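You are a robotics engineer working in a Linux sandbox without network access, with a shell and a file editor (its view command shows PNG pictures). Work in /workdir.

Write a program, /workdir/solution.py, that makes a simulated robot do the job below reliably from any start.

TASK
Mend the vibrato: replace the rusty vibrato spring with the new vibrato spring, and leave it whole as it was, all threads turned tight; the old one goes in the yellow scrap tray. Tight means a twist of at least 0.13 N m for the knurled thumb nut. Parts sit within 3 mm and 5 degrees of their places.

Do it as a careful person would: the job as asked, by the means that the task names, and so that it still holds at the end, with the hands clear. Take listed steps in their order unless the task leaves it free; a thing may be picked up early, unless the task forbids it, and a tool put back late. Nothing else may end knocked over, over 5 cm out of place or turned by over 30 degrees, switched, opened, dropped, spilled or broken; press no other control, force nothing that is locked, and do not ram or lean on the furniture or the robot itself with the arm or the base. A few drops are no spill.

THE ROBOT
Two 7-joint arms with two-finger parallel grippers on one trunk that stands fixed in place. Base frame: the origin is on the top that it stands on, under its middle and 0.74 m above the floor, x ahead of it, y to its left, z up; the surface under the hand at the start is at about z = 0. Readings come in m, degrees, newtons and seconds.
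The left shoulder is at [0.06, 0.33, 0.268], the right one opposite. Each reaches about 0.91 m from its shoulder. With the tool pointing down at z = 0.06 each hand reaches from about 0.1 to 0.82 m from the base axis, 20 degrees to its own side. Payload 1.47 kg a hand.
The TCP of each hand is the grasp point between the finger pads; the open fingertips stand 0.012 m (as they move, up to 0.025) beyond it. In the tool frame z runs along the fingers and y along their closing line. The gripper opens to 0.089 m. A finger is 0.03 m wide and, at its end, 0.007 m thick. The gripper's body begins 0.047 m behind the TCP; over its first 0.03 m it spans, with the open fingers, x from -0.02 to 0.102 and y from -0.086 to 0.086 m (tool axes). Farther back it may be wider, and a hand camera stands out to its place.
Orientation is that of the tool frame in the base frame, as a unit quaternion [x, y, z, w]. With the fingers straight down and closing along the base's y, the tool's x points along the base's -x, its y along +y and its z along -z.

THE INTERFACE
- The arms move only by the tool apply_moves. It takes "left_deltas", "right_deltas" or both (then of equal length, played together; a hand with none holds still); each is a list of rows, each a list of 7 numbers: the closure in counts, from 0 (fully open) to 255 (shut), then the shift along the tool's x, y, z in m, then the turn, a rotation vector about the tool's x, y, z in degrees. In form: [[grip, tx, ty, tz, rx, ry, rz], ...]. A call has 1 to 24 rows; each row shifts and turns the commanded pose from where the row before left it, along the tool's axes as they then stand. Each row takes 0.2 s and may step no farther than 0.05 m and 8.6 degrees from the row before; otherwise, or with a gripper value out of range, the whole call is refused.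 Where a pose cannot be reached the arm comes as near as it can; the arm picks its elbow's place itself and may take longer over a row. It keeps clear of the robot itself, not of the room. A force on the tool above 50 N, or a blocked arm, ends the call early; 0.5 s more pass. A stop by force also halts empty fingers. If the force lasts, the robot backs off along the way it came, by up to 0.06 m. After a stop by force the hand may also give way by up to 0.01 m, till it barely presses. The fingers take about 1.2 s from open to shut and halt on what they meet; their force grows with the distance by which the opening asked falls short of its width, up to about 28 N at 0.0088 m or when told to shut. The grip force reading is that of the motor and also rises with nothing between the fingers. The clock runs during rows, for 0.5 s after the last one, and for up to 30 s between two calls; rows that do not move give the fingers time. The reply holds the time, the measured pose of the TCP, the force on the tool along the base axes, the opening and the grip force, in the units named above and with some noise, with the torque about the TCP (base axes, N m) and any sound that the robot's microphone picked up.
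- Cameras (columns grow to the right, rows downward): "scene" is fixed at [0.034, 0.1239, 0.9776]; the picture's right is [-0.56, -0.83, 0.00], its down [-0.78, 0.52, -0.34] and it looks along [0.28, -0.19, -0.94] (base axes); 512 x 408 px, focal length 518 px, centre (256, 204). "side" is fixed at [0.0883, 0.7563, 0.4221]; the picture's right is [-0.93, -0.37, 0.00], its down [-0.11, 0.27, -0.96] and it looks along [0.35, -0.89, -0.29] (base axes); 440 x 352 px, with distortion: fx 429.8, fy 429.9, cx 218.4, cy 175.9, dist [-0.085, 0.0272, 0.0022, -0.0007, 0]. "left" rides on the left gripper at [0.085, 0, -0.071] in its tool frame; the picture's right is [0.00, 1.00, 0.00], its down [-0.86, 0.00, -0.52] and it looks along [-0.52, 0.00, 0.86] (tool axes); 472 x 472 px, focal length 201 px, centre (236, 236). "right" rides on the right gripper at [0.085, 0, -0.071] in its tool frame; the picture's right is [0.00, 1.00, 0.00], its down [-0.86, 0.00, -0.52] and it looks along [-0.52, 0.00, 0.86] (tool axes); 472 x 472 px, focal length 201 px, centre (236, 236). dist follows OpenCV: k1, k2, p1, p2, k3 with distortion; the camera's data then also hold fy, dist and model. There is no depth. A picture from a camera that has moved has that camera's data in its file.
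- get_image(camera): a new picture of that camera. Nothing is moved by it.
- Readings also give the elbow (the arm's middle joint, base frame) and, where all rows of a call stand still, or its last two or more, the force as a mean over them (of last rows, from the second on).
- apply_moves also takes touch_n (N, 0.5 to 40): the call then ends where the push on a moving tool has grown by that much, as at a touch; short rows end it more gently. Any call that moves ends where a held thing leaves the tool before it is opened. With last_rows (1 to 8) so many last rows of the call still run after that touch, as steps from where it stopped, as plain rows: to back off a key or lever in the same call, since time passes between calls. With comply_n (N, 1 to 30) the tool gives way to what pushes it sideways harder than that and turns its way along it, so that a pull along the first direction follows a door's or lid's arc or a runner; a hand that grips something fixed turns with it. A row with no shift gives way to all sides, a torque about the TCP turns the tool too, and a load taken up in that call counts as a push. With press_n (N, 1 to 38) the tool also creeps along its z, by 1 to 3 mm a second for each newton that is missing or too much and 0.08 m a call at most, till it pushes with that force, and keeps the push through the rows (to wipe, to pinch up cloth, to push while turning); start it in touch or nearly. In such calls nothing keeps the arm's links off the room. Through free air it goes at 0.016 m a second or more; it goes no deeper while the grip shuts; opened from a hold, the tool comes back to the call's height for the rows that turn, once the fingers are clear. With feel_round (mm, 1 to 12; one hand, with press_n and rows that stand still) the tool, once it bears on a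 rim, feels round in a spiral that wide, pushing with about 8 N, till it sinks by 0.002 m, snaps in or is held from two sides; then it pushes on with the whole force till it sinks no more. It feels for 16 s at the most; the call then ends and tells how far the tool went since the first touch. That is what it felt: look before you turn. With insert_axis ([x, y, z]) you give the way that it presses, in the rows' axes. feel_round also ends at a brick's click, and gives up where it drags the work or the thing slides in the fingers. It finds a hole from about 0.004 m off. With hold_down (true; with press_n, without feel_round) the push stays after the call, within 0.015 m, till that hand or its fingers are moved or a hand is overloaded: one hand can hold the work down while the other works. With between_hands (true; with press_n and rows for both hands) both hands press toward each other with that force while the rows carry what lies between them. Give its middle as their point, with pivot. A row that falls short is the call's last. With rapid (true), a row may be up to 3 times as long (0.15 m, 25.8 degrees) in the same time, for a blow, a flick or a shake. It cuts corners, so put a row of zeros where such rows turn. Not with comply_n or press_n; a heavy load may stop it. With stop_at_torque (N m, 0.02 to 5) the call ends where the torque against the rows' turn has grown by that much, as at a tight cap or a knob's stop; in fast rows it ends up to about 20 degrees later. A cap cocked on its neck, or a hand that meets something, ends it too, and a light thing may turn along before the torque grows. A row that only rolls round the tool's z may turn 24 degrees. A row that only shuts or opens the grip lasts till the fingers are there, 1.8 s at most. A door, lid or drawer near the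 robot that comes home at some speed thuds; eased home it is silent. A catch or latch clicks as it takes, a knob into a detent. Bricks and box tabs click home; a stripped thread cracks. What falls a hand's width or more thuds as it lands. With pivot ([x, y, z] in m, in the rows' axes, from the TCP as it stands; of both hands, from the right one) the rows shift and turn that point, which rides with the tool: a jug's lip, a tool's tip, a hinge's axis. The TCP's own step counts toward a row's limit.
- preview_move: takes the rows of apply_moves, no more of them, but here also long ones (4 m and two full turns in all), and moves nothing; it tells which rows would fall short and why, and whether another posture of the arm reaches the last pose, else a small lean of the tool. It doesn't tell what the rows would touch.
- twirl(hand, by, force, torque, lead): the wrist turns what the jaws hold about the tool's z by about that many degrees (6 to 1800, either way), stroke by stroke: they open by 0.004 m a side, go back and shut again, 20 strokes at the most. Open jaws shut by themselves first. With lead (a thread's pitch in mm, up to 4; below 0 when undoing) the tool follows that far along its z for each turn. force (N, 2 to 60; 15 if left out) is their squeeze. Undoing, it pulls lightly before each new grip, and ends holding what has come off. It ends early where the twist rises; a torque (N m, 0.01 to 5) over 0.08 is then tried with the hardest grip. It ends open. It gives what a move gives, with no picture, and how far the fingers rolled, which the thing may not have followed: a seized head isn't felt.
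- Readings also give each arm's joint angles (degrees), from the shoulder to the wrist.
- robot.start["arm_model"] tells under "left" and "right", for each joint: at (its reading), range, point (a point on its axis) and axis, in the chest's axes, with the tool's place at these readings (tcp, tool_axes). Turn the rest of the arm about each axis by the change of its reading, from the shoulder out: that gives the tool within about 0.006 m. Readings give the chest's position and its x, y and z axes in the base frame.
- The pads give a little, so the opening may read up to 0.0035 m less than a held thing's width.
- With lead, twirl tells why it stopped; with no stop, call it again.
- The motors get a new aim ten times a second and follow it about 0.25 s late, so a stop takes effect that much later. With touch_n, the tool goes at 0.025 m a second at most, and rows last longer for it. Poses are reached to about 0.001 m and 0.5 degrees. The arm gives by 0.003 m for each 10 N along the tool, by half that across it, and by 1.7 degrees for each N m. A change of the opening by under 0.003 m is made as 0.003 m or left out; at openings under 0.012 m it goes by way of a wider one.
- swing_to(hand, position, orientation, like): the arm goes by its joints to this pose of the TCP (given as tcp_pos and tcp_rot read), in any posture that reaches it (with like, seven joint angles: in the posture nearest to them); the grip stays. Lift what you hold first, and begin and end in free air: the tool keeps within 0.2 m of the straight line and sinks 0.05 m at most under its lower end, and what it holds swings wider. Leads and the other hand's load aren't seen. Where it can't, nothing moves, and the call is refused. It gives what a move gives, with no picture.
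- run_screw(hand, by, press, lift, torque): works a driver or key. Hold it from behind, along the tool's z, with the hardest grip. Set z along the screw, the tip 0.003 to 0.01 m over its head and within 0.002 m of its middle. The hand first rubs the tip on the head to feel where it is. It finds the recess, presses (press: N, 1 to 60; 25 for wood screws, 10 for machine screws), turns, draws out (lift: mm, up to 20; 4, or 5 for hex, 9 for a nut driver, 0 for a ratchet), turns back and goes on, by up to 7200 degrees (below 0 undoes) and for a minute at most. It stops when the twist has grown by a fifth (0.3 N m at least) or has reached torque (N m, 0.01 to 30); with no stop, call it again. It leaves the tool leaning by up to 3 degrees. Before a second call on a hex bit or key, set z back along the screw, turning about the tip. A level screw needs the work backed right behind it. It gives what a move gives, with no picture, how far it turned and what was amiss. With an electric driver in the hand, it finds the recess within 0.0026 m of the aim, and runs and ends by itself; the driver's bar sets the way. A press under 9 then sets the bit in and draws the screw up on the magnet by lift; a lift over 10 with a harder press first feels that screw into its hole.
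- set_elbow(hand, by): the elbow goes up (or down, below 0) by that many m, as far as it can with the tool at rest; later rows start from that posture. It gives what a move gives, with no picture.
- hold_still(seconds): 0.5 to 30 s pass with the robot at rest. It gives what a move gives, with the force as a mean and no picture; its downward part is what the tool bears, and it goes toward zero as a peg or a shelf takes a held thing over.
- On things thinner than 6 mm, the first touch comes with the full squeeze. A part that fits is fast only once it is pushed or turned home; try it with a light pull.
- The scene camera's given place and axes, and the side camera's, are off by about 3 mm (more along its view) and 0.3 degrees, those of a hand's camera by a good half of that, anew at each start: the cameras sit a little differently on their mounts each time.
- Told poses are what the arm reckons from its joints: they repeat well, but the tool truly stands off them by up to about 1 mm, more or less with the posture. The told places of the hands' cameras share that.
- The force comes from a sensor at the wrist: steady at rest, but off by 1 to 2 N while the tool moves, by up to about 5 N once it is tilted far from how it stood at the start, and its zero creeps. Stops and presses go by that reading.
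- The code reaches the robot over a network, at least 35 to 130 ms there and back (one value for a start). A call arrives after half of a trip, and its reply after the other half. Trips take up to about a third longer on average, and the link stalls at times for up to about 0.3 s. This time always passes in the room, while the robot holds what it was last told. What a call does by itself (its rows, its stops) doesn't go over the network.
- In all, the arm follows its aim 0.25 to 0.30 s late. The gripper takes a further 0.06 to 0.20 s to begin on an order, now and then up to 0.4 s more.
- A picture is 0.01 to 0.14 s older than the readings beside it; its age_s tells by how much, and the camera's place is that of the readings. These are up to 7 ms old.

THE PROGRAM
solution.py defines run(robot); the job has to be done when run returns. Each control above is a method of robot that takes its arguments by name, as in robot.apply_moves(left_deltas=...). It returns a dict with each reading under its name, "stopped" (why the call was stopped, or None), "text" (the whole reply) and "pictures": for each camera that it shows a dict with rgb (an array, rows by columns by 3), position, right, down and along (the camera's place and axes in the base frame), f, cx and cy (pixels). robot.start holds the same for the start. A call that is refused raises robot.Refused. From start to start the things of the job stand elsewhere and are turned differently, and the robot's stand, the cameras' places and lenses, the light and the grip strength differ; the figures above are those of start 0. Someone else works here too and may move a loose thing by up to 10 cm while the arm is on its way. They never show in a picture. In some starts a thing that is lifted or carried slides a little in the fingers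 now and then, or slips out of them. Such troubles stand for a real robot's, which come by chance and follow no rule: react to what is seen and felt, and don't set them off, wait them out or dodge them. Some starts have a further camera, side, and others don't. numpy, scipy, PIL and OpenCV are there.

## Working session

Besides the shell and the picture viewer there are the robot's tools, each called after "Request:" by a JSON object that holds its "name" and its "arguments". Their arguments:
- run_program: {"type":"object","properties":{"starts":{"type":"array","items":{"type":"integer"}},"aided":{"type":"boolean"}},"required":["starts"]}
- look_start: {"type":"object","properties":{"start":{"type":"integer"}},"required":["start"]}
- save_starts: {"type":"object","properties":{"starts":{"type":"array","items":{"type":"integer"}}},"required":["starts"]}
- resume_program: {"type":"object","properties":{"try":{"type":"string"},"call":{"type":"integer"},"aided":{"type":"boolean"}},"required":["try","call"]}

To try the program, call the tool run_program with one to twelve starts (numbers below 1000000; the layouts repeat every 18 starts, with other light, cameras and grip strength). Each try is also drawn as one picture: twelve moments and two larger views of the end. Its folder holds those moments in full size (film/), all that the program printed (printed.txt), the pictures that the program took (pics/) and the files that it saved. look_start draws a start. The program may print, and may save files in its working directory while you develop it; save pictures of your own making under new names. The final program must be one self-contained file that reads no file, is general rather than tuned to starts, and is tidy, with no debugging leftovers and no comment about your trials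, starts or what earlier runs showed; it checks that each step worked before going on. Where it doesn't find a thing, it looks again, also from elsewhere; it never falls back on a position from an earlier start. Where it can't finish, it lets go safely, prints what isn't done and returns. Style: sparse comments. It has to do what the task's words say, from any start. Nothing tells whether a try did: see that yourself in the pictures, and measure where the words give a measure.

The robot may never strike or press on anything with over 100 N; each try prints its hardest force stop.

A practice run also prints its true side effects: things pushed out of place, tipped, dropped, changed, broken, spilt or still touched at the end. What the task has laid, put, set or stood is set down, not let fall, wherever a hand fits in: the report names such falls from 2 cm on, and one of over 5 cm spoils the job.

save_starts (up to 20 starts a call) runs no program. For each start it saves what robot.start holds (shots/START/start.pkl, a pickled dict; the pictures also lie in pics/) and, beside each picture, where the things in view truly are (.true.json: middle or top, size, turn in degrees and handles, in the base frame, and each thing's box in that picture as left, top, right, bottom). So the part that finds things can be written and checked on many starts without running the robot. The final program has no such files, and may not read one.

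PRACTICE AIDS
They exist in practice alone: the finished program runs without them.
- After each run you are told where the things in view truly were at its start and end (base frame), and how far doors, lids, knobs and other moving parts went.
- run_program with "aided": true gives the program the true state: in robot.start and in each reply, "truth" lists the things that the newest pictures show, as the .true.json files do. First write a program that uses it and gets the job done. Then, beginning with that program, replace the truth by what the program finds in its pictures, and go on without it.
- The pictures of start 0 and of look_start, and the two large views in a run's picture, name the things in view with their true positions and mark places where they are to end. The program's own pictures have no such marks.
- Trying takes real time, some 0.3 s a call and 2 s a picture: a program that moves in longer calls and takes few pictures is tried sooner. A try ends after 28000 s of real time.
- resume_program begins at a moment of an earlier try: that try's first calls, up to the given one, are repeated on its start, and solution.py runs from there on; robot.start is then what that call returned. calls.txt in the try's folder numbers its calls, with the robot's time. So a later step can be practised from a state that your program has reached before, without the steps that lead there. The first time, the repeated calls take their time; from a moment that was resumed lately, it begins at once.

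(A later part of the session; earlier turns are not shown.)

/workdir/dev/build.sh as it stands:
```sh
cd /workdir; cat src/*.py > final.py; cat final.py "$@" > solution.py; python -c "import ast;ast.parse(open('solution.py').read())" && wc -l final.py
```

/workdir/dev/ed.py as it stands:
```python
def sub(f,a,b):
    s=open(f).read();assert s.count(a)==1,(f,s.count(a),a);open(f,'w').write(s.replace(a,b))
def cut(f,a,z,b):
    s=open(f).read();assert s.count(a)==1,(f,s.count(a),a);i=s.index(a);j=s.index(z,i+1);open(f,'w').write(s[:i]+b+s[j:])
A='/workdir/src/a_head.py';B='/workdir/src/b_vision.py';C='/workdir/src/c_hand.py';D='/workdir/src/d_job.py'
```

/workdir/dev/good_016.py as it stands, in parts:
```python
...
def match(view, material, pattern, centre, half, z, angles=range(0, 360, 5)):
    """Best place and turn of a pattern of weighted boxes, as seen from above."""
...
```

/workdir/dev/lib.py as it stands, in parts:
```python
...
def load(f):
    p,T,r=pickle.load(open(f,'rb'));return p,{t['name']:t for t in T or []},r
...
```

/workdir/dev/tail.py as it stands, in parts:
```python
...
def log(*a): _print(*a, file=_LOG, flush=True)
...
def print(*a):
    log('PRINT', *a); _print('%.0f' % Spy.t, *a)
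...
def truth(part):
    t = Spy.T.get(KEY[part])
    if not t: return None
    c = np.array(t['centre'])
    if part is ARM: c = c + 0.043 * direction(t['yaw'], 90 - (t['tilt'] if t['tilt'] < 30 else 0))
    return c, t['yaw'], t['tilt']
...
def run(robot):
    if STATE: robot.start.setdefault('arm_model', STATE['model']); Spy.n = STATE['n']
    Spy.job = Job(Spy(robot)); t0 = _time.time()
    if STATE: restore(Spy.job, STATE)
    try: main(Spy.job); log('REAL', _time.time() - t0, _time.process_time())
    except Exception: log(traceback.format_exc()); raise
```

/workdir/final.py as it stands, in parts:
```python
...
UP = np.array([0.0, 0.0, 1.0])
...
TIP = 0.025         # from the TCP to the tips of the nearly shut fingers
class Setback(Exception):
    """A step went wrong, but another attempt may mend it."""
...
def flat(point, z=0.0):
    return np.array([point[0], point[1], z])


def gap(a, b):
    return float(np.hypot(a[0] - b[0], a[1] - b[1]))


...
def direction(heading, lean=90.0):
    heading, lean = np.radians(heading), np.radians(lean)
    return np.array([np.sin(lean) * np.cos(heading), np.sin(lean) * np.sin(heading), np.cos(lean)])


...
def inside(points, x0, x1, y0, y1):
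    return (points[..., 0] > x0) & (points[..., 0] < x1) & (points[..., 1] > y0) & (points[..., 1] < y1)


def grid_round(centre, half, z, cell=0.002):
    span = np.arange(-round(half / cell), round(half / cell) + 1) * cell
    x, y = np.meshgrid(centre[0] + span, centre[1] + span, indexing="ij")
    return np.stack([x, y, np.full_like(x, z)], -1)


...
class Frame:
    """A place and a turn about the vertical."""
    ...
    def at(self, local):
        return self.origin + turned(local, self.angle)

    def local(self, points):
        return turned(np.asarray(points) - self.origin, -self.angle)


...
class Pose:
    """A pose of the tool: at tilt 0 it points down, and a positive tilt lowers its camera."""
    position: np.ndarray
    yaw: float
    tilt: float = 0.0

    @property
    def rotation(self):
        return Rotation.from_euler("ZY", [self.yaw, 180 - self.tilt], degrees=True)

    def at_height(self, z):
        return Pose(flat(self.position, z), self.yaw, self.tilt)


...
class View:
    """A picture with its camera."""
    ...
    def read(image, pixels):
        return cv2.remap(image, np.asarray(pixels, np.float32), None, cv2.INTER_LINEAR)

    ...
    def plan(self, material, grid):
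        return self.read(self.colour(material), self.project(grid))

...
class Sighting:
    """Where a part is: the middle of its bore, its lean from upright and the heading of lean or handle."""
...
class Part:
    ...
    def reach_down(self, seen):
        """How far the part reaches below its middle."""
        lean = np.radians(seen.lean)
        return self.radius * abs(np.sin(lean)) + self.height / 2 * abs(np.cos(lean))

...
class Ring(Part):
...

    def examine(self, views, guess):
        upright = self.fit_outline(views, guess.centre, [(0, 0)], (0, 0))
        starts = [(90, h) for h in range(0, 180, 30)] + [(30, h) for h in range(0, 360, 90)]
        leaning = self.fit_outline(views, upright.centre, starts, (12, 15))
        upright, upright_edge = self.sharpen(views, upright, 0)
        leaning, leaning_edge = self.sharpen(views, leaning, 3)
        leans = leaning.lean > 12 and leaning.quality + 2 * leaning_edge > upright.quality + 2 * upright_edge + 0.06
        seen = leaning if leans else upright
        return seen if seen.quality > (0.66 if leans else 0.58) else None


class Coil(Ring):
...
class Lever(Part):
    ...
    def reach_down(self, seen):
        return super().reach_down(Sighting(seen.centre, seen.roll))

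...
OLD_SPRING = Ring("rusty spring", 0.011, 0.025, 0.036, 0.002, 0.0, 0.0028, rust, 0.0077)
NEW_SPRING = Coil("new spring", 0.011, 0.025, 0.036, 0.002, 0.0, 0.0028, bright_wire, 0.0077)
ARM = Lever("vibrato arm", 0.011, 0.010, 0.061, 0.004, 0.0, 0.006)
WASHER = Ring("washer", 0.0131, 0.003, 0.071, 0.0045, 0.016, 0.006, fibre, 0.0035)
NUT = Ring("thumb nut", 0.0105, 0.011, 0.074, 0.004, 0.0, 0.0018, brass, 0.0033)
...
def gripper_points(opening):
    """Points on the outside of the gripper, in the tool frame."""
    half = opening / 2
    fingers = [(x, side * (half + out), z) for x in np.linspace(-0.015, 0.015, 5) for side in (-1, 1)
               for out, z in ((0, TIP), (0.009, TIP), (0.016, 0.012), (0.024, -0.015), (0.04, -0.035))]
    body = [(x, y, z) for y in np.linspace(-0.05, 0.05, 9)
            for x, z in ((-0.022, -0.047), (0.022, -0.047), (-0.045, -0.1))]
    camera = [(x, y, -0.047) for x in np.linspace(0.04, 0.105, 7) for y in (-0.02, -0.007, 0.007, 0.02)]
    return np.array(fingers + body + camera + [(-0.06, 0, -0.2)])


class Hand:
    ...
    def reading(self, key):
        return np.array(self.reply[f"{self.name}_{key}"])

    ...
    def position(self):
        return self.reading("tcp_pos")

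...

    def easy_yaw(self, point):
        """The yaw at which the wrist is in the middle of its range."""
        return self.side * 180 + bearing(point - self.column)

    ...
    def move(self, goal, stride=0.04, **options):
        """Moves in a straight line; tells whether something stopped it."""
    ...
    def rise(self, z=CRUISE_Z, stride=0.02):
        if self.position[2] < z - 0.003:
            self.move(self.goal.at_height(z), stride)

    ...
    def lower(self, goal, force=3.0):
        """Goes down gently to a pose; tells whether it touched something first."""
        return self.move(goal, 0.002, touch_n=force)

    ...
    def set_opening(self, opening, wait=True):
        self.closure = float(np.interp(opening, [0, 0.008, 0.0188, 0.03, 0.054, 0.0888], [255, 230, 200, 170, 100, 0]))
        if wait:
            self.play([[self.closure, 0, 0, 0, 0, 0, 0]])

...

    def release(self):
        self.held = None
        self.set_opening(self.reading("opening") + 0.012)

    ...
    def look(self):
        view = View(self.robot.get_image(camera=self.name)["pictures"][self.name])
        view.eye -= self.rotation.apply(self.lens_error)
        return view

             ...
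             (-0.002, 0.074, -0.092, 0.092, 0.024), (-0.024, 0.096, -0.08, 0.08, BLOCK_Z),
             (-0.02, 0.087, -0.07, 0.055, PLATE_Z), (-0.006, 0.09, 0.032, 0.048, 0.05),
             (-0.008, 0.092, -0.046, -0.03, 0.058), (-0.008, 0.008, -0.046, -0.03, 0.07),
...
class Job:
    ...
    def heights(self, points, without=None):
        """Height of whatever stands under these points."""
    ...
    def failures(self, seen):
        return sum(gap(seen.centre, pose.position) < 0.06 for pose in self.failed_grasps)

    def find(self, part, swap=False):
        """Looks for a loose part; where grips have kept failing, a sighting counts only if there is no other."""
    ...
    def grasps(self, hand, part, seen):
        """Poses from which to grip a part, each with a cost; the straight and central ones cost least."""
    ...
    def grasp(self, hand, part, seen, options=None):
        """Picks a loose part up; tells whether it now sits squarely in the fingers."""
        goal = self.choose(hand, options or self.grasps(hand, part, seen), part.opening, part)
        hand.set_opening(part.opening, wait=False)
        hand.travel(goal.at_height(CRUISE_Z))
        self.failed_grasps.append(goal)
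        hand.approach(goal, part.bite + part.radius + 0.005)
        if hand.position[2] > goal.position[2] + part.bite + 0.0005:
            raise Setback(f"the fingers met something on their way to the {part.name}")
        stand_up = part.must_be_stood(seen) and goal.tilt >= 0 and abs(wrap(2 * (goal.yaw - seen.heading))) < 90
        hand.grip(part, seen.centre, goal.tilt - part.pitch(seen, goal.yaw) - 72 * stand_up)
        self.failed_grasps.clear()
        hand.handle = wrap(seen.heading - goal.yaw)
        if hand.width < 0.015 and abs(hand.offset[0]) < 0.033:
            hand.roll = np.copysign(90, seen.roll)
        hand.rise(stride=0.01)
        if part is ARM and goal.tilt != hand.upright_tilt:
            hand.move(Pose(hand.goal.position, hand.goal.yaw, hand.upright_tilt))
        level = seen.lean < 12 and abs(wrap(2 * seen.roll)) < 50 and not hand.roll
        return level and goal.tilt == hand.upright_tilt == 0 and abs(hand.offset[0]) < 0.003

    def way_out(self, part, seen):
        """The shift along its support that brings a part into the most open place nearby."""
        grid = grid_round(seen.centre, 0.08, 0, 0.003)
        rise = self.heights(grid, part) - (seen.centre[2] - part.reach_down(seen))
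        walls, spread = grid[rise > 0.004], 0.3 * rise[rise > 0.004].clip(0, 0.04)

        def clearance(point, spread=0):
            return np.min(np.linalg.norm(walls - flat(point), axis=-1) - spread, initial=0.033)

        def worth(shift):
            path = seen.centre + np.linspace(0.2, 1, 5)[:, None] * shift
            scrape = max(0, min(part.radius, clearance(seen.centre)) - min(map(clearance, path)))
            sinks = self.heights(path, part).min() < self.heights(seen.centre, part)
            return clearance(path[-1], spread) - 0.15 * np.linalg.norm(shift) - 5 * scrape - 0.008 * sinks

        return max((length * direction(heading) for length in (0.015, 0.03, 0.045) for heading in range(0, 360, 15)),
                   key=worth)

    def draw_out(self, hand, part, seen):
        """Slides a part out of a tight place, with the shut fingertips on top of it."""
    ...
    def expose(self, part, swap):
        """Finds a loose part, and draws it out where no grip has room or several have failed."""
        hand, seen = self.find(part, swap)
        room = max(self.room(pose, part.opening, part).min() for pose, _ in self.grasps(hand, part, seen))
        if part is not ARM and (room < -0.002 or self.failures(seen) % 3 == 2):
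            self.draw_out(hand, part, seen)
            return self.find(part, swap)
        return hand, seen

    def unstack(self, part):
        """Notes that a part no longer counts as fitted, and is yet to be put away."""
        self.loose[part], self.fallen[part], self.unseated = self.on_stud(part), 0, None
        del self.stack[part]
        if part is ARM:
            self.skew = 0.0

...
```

View /workdir/v.png

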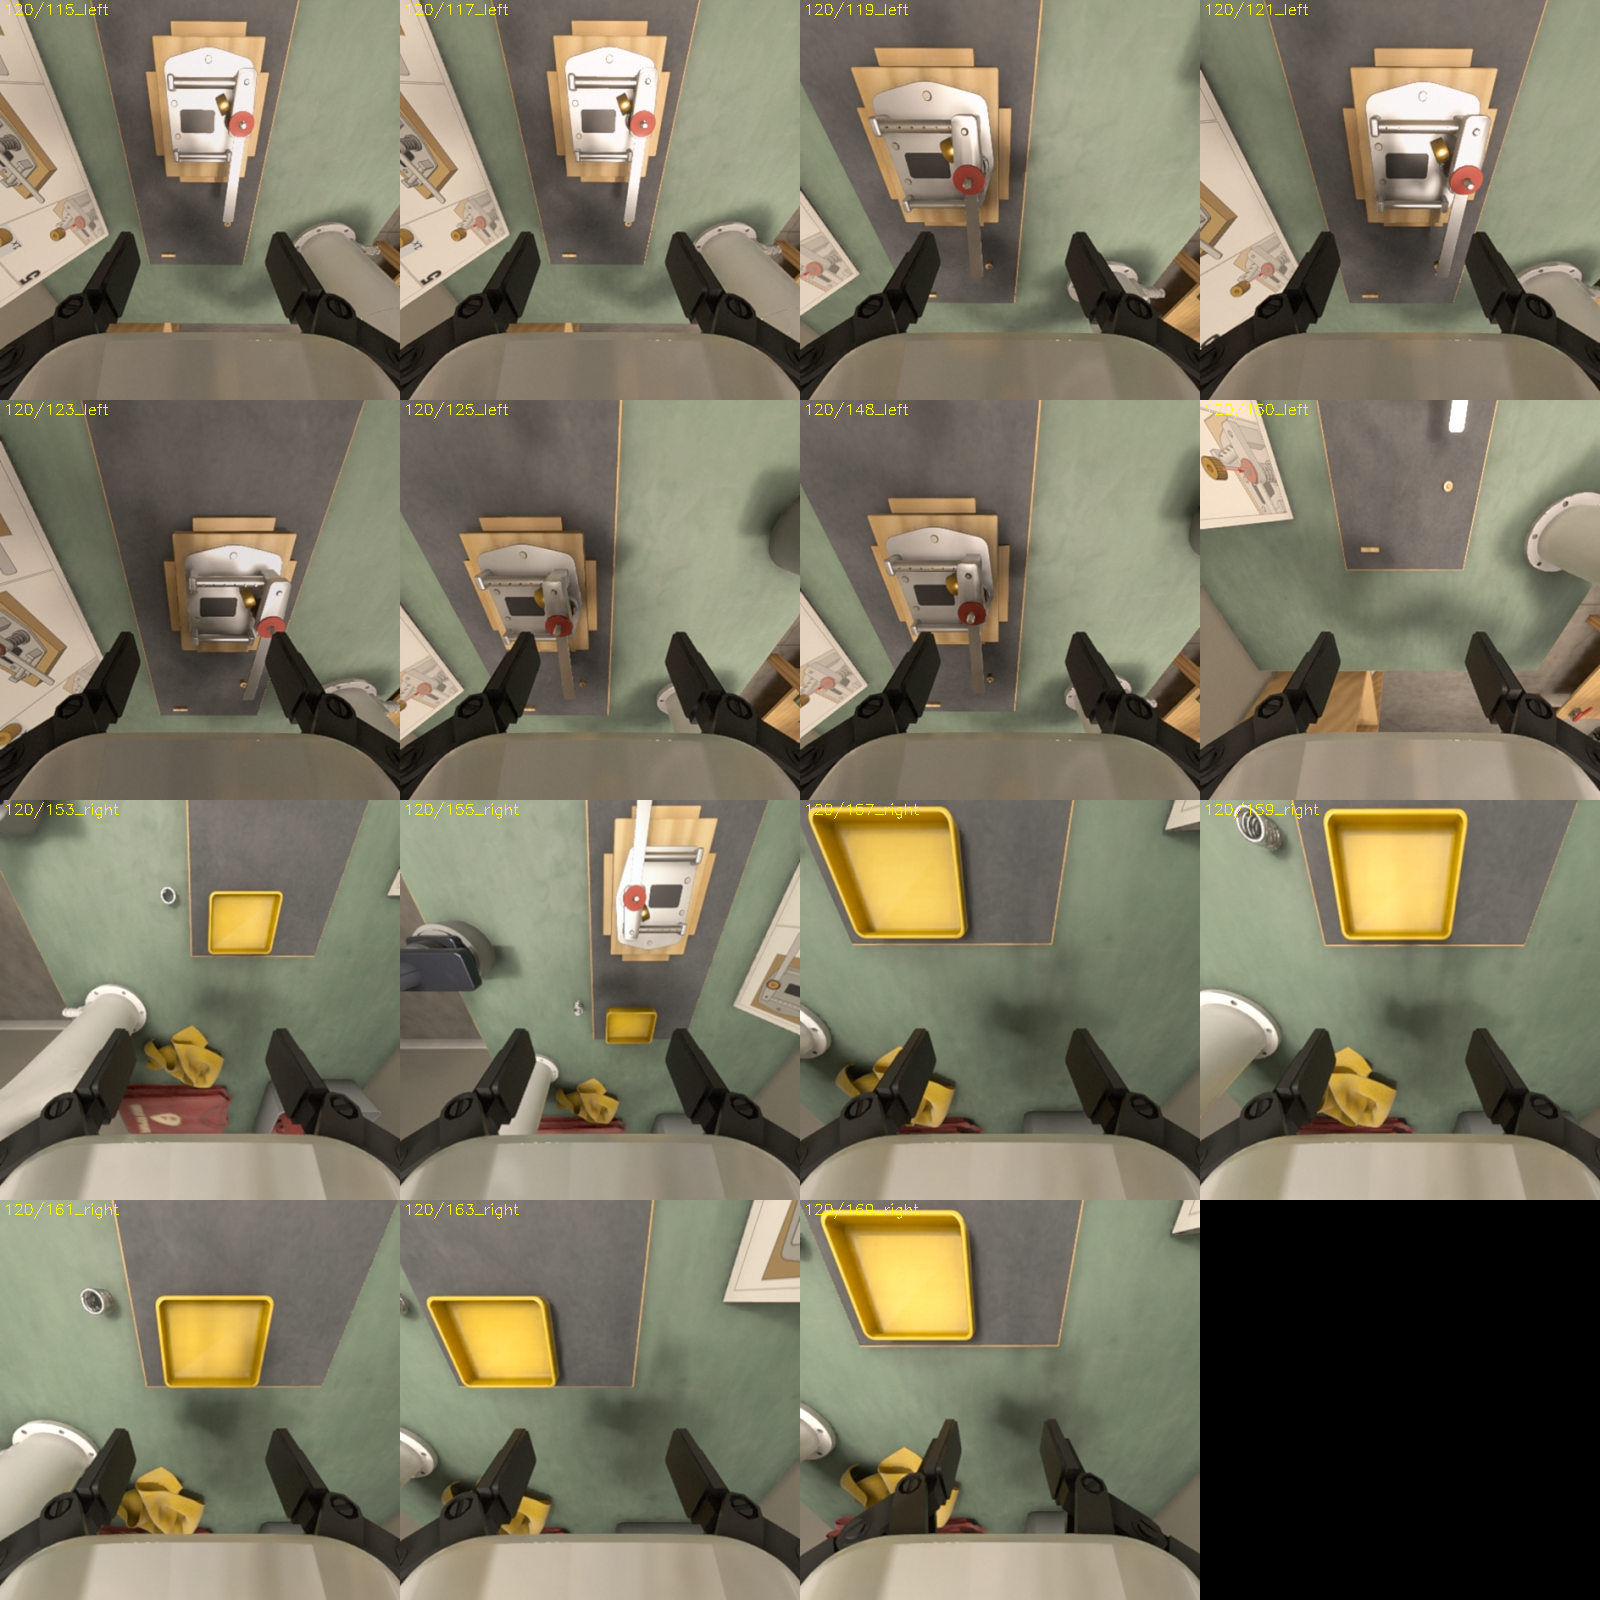

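```bash
cd /workdir; cat dev/lib.py; cat > dev/t25.py <<'E'
exec(open('/workdir/dev/lib.py').read())
import glob, pickle, random
def surround(view, c):
    g = grid_round(c, 0.03, c[2]); d = np.linalg.norm(g - c, axis=-1)
    return float(view.plan(brass, g)[(d > 0.018) & (d < 0.03)].mean())
fs = glob.glob('/workdir/runs/0[234]*/*_left.pkl') + glob.glob('/workdir/runs/0[234]*/*_right.pkl')
random.seed(1); random.shuffle(fs); out = []
print(len(fs))
for f in fs[:2500]:
    q, tr, _ = pickle.load(open(f, 'rb'))
    t = {x['name']: x for x in tr or []}.get('knurled thumb nut')
    if not t or t['centre'][2] > 0.06: continue
    v = View(q); c = np.array(t['centre'])
    if np.linalg.norm(v.eye - c) > 0.26: continue
    out.append((surround(v, c), f[14:], c.round(3)))
out.sort(key=lambda r: -r[0]); print(len(out), np.percentile([o[0] for o in out], [50, 90, 99]))
for o in out[:14]: print(o)
for n in (157, 159, 161, 163):
    q, tr, _ = pickle.load(open('/workdir/runs/045_start120/%d_right.pkl' % n, 'rb'))
    print('tray', surround(View(q), np.array([0.337, -0.201, 0.0045])))
E
python dev/t25.py; grep "< inspect S" runs/043_start120/log.txt | cut -c1-70 | tail -20
```

```text
import glob,pickle,os,sys,json
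import numpy as np,cv2
np.set_printoptions(suppress=True,precision=4,linewidth=200)
exec(''.join(open(f).read() for f in sorted(glob.glob('/workdir/src/[ab]*.py'))))
def load(f):
    p,T,r=pickle.load(open(f,'rb'));return p,{t['name']:t for t in T or []},r
def tr(T,n):
    t=[v for k,v in T.items() if n in k and 'centre' in v];return np.array(t[0]['centre']) if t else None
def shot(s):
    d=pickle.load(open(f'/workdir/shots/{s}/start.pkl','rb'));T={}
    for f in glob.glob(f'/workdir/shots/{s}/pics/*.true.json'):
        j=json.load(open(f));j=j if isinstance(j,list) else j.get('things',j)
        for t in j:T[t['name']]=t
    return d,T
def toolR(v):
    y=v.axes[0];x=-0.8556*v.axes[1]-0.5176*v.axes[2];return np.array([x,y,np.cross(x,y)]).T
1577
718 [0.     0.     0.0027]
(0.028177956119179726, '045_start120/690_left.pkl', array([0.331, 0.112, 0.051]))
(0.010799753479659557, '045_start120/688_left.pkl', array([0.331, 0.112, 0.051]))
(0.004078440368175507, '045_start120/250_right.pkl', array([0.3  , 0.063, 0.044]))
(0.0040633948519825935, '045_start120/686_left.pkl', array([0.331, 0.112, 0.051]))
(0.003604290774092078, '022_start2/390_left.pkl', array([0.34 , 0.207, 0.018]))
(0.002894563600420952, '045_start120/395_left.pkl', array([0.313, 0.072, 0.04 ]))
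(0.0028865092899650335, '022_start2/394_left.pkl', array([0.34 , 0.207, 0.018]))
(0.0026725376956164837, '021_start44/177_left.pkl', array([0.418, 0.152, 0.018]))
(0.002578570507466793, '045_start120/466_left.pkl', array([0.294, 0.255, 0.018]))
(0.002223110757768154, '045_start120/518_left.pkl', array([0.329, 0.113, 0.051]))
(0.0019396614516153932, '022_start2/386_left.pkl', array([0.34 , 0.207, 0.018]))
(0.0013552786549553275, '035_start56/170_left.pkl', array([0.417, 0.153, 0.018]))
(0.0012710998998954892, '045_start120/123_left.pkl', array([0.3  , 0.063, 0.044]))
(0.0010775767732411623, '045_start120/561_left.pkl', array([0.331, 0.113, 0.051]))
tray 0.34863266348838806
tray 0.4321057200431824
tray 0.6560965776443481
tray 0.4095400273799896
< inspect S([0.3116 0.1029 0.0395] lean 0 head 0.0 q 0.76) ('truth', (
< inspect S([0.3108 0.1019 0.0395] lean 0 head 0.0 q 0.80) ('truth', (
< inspect S([0.3115 0.1028 0.0395] lean 0 head 0.0 q 0.74) ('truth', (
< inspect S([0.3115 0.1029 0.0395] lean 0 head 0.0 q 0.72) ('truth', (
< inspect S([ 0.2211 -0.3887  0.0119] lean 36 head -123.4 q 0.70) ('tr
< inspect S([ 0.1871 -0.4086  0.0237] lean 28 head -141.8 q 0.68) ('tr
< inspect S([ 0.1895 -0.4205  0.0243] lean 0 head 0.0 q 0.69) ('truth'
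< inspect S([ 0.1834 -0.4115  0.0133] lean 0 head 0.0 q 0.69) ('truth'
< inspect S([ 0.2022 -0.3959  0.0107] lean 0 head 0.0 q 0.72) ('truth'
< inspect S([ 0.1832 -0.4112  0.0136] lean 0 head 0.0 q 0.68) ('truth'
< inspect S([ 0.2248 -0.3917  0.0055] lean 0 head 0.0 q 0.74) ('truth'
< inspect S([ 0.2235 -0.3845  0.011 ] lean 84 head 42.0 q 0.70) ('trut
< inspect S([ 0.2193 -0.3863  0.0055] lean 0 head 0.0 q 0.69) ('truth'
```

```bash
cd /workdir; cat > dev/t25.py <<'E'
exec(open('/workdir/dev/lib.py').read())
import glob, pickle, random
def surround(view, c, m):
    g = grid_round(c, 0.034, c[2]); d = np.linalg.norm(g - c, axis=-1)
    return float(view.plan(m, g)[(d > 0.022) & (d < 0.034)].mean())
fs = glob.glob('/workdir/runs/0[234]*/*_left.pkl') + glob.glob('/workdir/runs/0[234]*/*_right.pkl')
out = {}
for f in fs:
    q, T, _ = pickle.load(open(f, 'rb')); v = View(q)
    for name, m in (('knurled thumb nut', brass), ('fibre washer', fibre), ('rusty vibrato spring', rust)):
        t = {x['name']: x for x in T or []}.get(name)
        if not t or t['centre'][2] > 0.06: continue
        c = np.array(t['centre'])
        if np.linalg.norm(v.eye - c) > 0.26: continue
        out.setdefault(name, []).append((round(surround(v, c, m), 3), f[14:], c.round(3)))
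for n, o in out.items():
    o.sort(key=lambda r: -r[0]); print(n, len(o), np.percentile([x[0] for x in o], [50, 90, 99]), o[:3])
import re
pics = []
for l in open('/workdir/runs/043_start120/log.txt'):
    if '   pic' in l: pics.append(l.split()[-1])
    m = re.match(r'< inspect S\(\[(.*?)\]', l)
    if m:
        c = np.array(m.group(1).split(), float)
        if c[1] < -0.3: print(c, [round(surround(View(pickle.load(open('/workdir/runs/043_start120/%s.pkl' % p, 'rb'))[0]), c, brass), 2) for p in pics[-2:]])
E
python dev/t25.py
```

```text
rusty vibrato spring 853 [0.001  0.056  0.1285] [(0.165, '021_start36/059_left.pkl', array([0.281, 0.03 , 0.049])), (0.156, '035_start56/043_left.pkl', array([0.281, 0.081, 0.049])), (0.155, '035_start48/042_left.pkl', array([0.282, 0.08 , 0.049]))]
knurled thumb nut 718 [0.    0.    0.006] [(0.024, '027_start2/200_right.pkl', array([0.345, 0.205, 0.018])), (0.017, '022_start2/394_left.pkl', array([0.34 , 0.207, 0.018])), (0.015, '027_start2/202_right.pkl', array([0.345, 0.205, 0.018]))]
fibre washer 430 [0. 0. 0.] [(0.038, '020_start2/384_left.pkl', array([0.364, 0.228, 0.014])), (0.026, '020_start2/382_left.pkl', array([0.364, 0.228, 0.014])), (0.001, '020_start2/314_left.pkl', array([0.36 , 0.228, 0.014]))]
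[ 0.2211 -0.3887  0.0119] [0.39, 0.39]
[ 0.1871 -0.4086  0.0237] [0.53, 0.52]
[ 0.1895 -0.4205  0.0243] [0.36, 0.36]
[ 0.1834 -0.4115  0.0133] [0.52, 0.51]
[ 0.2022 -0.3959  0.0107] [0.2, 0.21]
[ 0.1832 -0.4112  0.0136] [0.53, 0.51]
[ 0.2248 -0.3917  0.0055] [0.11, 0.11]
[ 0.2235 -0.3845  0.011 ] [0.37, 0.37]
[ 0.2193 -0.3863  0.0055] [0.38, 0.38]
```

```bash
cd /workdir; cat > dev/t26.py <<'E'
import glob, re, numpy as np
out = {}
for f in glob.glob('/workdir/runs/0[234]*/log.txt'):
    part = None
    for l in open(f):
        if l.startswith('> grasp'): part = l.split(' S(')[0].split(None, 3)[3]; F = []
        elif part and ' Fz ' in l: F.append((float(l.split(' Fz ')[1].split()[0]), 'touch_n' in l, l))
        elif l.startswith('< grasp') and part:
            i = [k for k, x in enumerate(F) if x[1]]
            if i and i[0] > 0 and len(F) > i[-1] + 2: out.setdefault(part, []).append((round(F[i[0]-1][0] - F[i[-1]+2][0], 1), round(F[i[-1]][0] - F[i[-1]+2][0], 1)))
            part = None
        elif l.startswith('> ') : part = None
for p, v in out.items():
    v = np.array(v); print(p, len(v), np.percentile(v, [0, 10, 50, 90, 100], axis=0).T.round(2).tolist())
E
python dev/t26.py
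```

```text
new spring 48 [[-0.1, 0.0, 0.3, 0.53, 0.8], [-0.2, 0.07, 0.35, 0.63, 0.9]]
vibrato arm 83 [[0.1, 0.3, 0.6, 0.8, 1.0], [-0.2, 0.5, 0.7, 1.0, 2.6]]
washer 23 [[-0.2, -0.1, 0.1, 0.36, 0.4], [-0.2, -0.1, 0.1, 0.58, 0.6]]
thumb nut 57 [[-0.1, 0.16, 0.4, 0.64, 1.1], [0.1, 0.26, 0.5, 0.74, 1.4]]
rusty spring 1 [[0.0, 0.0, 0.0, 0.0, 0.0], [0.1, 0.1, 0.1, 0.1, 0.1]]
```

```bash
cd /workdir; cat > dev/e7.py <<'E'
exec(open('dev/ed.py').read())
sub(D, "(-0.006, 0.09, 0.032, 0.048, 0.05),", "(-0.006, 0.09, 0.032, 0.05, 0.05),")
cut(D, "        def clearance(point, spread=0):", "        return max((length * direction(heading)", '''        def worth(shift):
            path = flat(seen.centre) + np.linspace(0, 1, 10)[:, None] * shift
            distances = np.linalg.norm(walls - path[:, None], axis=-1)
            overlaps = (part.radius - distances).clip(0).sum(1)
            sinks = self.heights(path, part).min() < seen.centre[2] - part.reach_down(seen) - 0.004
            clearance = np.min(distances[-1] - spread, initial=0.033)
            return clearance - 0.15 * np.linalg.norm(shift) - 2 * (overlaps.max() - overlaps[0]) - 0.008 * sinks

''')
cut(D, "        hand, seen = self.find(part, swap)\n        room = max(", "    def unstack(", '''        hand, seen = self.find(part, swap)
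        for attempt in range(0 if part is ARM else 3):
            room = max(self.room(pose, part.opening, part).min() for pose, _ in self.grasps(hand, part, seen))
            if room > -0.002 and (attempt or self.failures(seen) % 3 != 2):
                break
            self.draw_out(hand, part, seen)
            hand, seen = self.find(part, swap)
        return hand, seen

''')
sub(D, '''        self.failed_grasps.append(goal)
''', '''        self.failed_grasps.append(goal)
        unloaded = hand.load
''')
sub(D, '''        self.failed_grasps.clear()
        hand.handle''', '''        hand.lift(unloaded)
        self.failed_grasps.clear()
        hand.handle''')
sub(D, '''        hand.rise(stride=0.01)
        if part is ARM and goal.tilt''', '''        hand.rise(stride=0.01)
        if part is ARM and goal.tilt''')
sub(C, '''    def easy_yaw(self, point):''', '''    @property
    def load(self):
        return -self.reading("contact_force")[2]

    def easy_yaw(self, point):''')
sub(C, '''    def release(self):''', '''    def lift(self, unloaded):
        """Lifts the gripped part a little, and puts it back if something heavier comes with it."""
        part, down = self.held, self.goal
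        for height in (0.008, 0.02):
            self.move(down.at_height(down.position[2] + height), 0.004)
            if self.load > unloaded + 1.8:
                self.lower(down)
                self.release()
                raise Setback(f"the {part.name} is caught")

    def release(self):''')
sub(C, '''    body = [(x, y, z)''', '''    fingers += [(0, side * (half - 0.005), TIP) for side in (-1, 1)]
    body = [(x, y, z)''')
sub(B, '''        seen = leaning if leans else upright
        return seen if seen.quality > (0.66 if leans else 0.58) else None
''', '''        seen = leaning if leans else upright
        alone = self is not NUT or any(self.stands_out(view, seen.centre) for view in views)
        return seen if alone and seen.quality > (0.66 if leans else 0.58) else None
''')
sub(B, '''    def examine(self, views, guess):
        upright = ''', '''    def stands_out(self, view, centre):
        """Whether the colour ends here, as it does not at a corner of the tray or of a cloth."""
        grid = grid_round(centre, 0.03, centre[2])
        return view.plan(self.material, grid[np.linalg.norm(grid - centre, axis=-1) > 0.018][None]).mean() < 0.08

    def examine(self, views, guess):
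        upright = ''')
E
python dev/e7.py; cat > dev/t27.py <<'E'
exec(open('/workdir/final.py').read())
np.set_printoptions(suppress=True, precision=3)
class R: start = dict(arm_model={s: dict(point=[[0.06, y, 0]]) for s, y in (('left', .33), ('right', -.33))}, **{f'{s}_{k}': v for s in ('left', 'right') for k, v in (('tcp_pos', [.3, 0, .3]), ('tcp_rot', [0, 1, 0, 0]), ('joint angles', [0] * 7))})
job = Job(R); job.block = Frame(np.array([0.282, 0.08, 0]), 0); del job.stack[NUT]
for c, lean, head in [((55, 35, 45), 49, 93), ((53, 33, 44), 90, 90), ((55, 34, 43), 71, -158), ((29, 22, 39.5), 0, 0), ((18, -17, 44), 90, 26), ((23, -21, 39.5), 0, 0), ((52, -19, 39.5), 0, 0), ((51, 29, 44), 90, 90), ((50, 50, 42), 90, 90), ((50, 58, 37), 0, 0), ((50, -55, 39.5), 0, 0), ((10, 22, 39.5), 0, 0), ((50, 0, 39.5), 0, 0), ((-10, 100, 17.5), 0, 0), ((120, 0, 17.5), 0, 0)]:
    s = Sighting(job.block.at(np.array(c) / 1e3), lean, head, 1)
    room = max(job.room(p, NUT.opening, NUT).min() for p, _ in job.grasps(job.left, NUT, s))
    print(c, lean, 'room %.1f' % (room * 1e3), job.way_out(NUT, s) * 1e3)
job.stack.pop(WASHER)
for h in (0, 15, 45):
  for off in (0, 0.002, 0.003):
    job.loose[NUT] = Sighting(job.block.at([.135, .072, .0175]), 0, h, 1); s = Sighting(job.block.at([.135 + off, .072 + off, .0245]), 0, 0, 1)
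    print(h, off, max(job.room(p, WASHER.opening, WASHER).min() for p, _ in job.grasps(job.left, WASHER, s)), job.room(Pose(s.centre + UP * (TIP - WASHER.bite), 90), WASHER.opening, WASHER).min())
del job.loose[NUT]
for z in (0.0135, 0.0125, 0.0115):
    s = Sighting(job.block.at([.135, .072, z]), 0, 0, 1); print('washer on board', z, max(job.room(p, WASHER.opening, WASHER).min() for p, _ in job.grasps(job.left, WASHER, s)))
E
sh dev/build.sh; python dev/t27.py
```

```text
1471 final.py
(55, 35, 45) 49 room -8.5 [ -0. -30.   0.]
(53, 33, 44) 90 room -7.7 [ -0. -30.   0.]
(55, 34, 43) 71 room -8.7 [ -0. -30.   0.]
(29, 22, 39.5) 0 room -14.5 [ 21.213 -21.213   0.   ]
(18, -17, 44) 90 room -41.4 [38.971 22.5    0.   ]
(23, -21, 39.5) 0 room -22.5 [38.971 22.5    0.   ]
(52, -19, 39.5) 0 room 1.5 [21.213 21.213  0.   ]
(51, 29, 44) 90 room 1.8 [ 15.    -25.981   0.   ]
(50, 50, 42) 90 room -8.6 [ 7.765 28.978  0.   ]
(50, 58, 37) 0 room -1.0 [21.213 21.213  0.   ]
(50, -55, 39.5) 0 room 1.5 [ -7.765 -28.978   0.   ]
(10, 22, 39.5) 0 room -35.5 [ 38.971 -22.5     0.   ]
(50, 0, 39.5) 0 room 1.5 [15.  0.  0.]
(-10, 100, 17.5) 0 room -56.1 [-45.   0.   0.]
(120, 0, 17.5) 0 room 1.5 [30.  0.  0.]
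0 0 0.007999999999999997 0.007999999999999993
0 0.002 0.007999999999999997 0.007999999999999993
0 0.003 0.007999999999999997 0.007999999999999993
15 0 0.007999999999999997 0.007999999999999993
15 0.002 0.007999999999999997 0.007999999999999993
15 0.003 0.007999999999999997 -0.0030000000000000027
45 0 0.007999999999999997 -0.0030000000000000027
45 0.002 0.007999999999999997 -0.0030000000000000027
45 0.003 0.007999999999999997 -0.0030000000000000027
washer on board 0.0135 -0.0030000000000000027
washer on board 0.0125 -0.004
washer on board 0.0115 -0.005000000000000001
```

```bash
cd /workdir; cat > dev/e7.py <<'E'
exec(open('dev/ed.py').read())
sub(C, "side * (half - 0.005), TIP)", "side * (half - 0.004), TIP)")
sub(D, "if room > -0.002 and (attempt", "if room > -0.005 and (attempt")
E
python dev/e7.py; sh dev/build.sh; python dev/t27.py | head -30 | tr '\n' ';'; cat > dev/m_fault.py <<'E'

SEED, BUDGET, WHICH = 0, 3, (NUT, WASHER, OLD_SPRING, NEW_SPRING)
def main(job):
    rng = np.random.default_rng([SEED, int(abs(job.robot.start['left_tcp_pos'][0]) * 1e5), int(job.robot.start['pictures']['scene']['rgb'].sum() % 9973)])
    left = [BUDGET]; plain = Hand.move; done = {}
    def move(self, goal, stride=0.04, **o):
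        part = self.held
        if part in WHICH and left[0] and done.get(part, 0) < 1 and min(goal.position[2], self.position[2]) > 0.125 and gap(goal.position, self.position) > 0.03:
            shares = [s for s in rng.permutation(np.linspace(0, 1, 41)) for p in [job.block.local(self.position + s * (goal.position - self.position))] if inside(p, -0.03, 0.1, -0.085, 0.085) and np.hypot(*p[:2]) > 0.014]
            if shares and rng.random() < 0.55:
                s = shares[0]; left[0] -= 1; done[part] = done.get(part, 0) + 1
                mid = Pose(self.goal.position + s * (goal.position - self.goal.position), self.goal.yaw + s * (goal.yaw - self.goal.yaw), self.goal.tilt + s * (goal.tilt - self.goal.tilt))
                plain(self, mid, stride); self.held = None; self.set_opening(0.04); job.robot.hold_still(seconds=1.0); self.look(); self.lost = part
                t = truth(part); print('STAGED', part.name[:6], (job.block.local(self.position)[:2] * 1e3).round(), '->', t and (job.block.local(t[0]) * 1e3).round(), t and t[2])
                raise Setback('staged')
        return plain(self, goal, stride, **o)
    Hand.move = move
    job.run()
E
sh dev/build.sh dev/tail.py dev/m_fault.py
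```

```text
1471 final.py
(55, 35, 45) 49 room -8.5 [ -0. -30.   0.];(53, 33, 44) 90 room -7.7 [ -0. -30.   0.];(55, 34, 43) 71 room -8.7 [ -0. -30.   0.];(29, 22, 39.5) 0 room -14.5 [ 21.213 -21.213   0.   ];(18, -17, 44) 90 room -41.4 [38.971 22.5    0.   ];(23, -21, 39.5) 0 room -22.5 [38.971 22.5    0.   ];(52, -19, 39.5) 0 room 1.5 [21.213 21.213  0.   ];(51, 29, 44) 90 room 1.8 [ 15.    -25.981   0.   ];(50, 50, 42) 90 room -8.6 [ 7.765 28.978  0.   ];(50, 58, 37) 0 room -1.0 [21.213 21.213  0.   ];(50, -55, 39.5) 0 room 1.5 [ -7.765 -28.978   0.   ];(10, 22, 39.5) 0 room -35.5 [ 38.971 -22.5     0.   ];(50, 0, 39.5) 0 room 1.5 [15.  0.  0.];(-10, 100, 17.5) 0 room -56.1 [-45.   0.   0.];(120, 0, 17.5) 0 room 1.5 [30.  0.  0.];0 0 0.007999999999999997 0.007999999999999993;0 0.002 0.007999999999999997 0.007999999999999993;0 0.003 0.007999999999999997 0.007999999999999993;15 0 0.007999999999999997 0.007999999999999993;15 0.002 0.007999999999999997 0.007999999999999993;15 0.003 0.007999999999999997 0.007999999999999993;45 0 0.007999999999999997 0.007999999999999993;45 0.002 0.007999999999999997 0.007999999999999993;45 0.003 0.007999999999999997 0.007999999999999993;washer on board 0.0135 -0.0030000000000000027;washer on board 0.0125 -0.004;washer on board 0.0115 -0.005000000000000001;1471 final.py
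```

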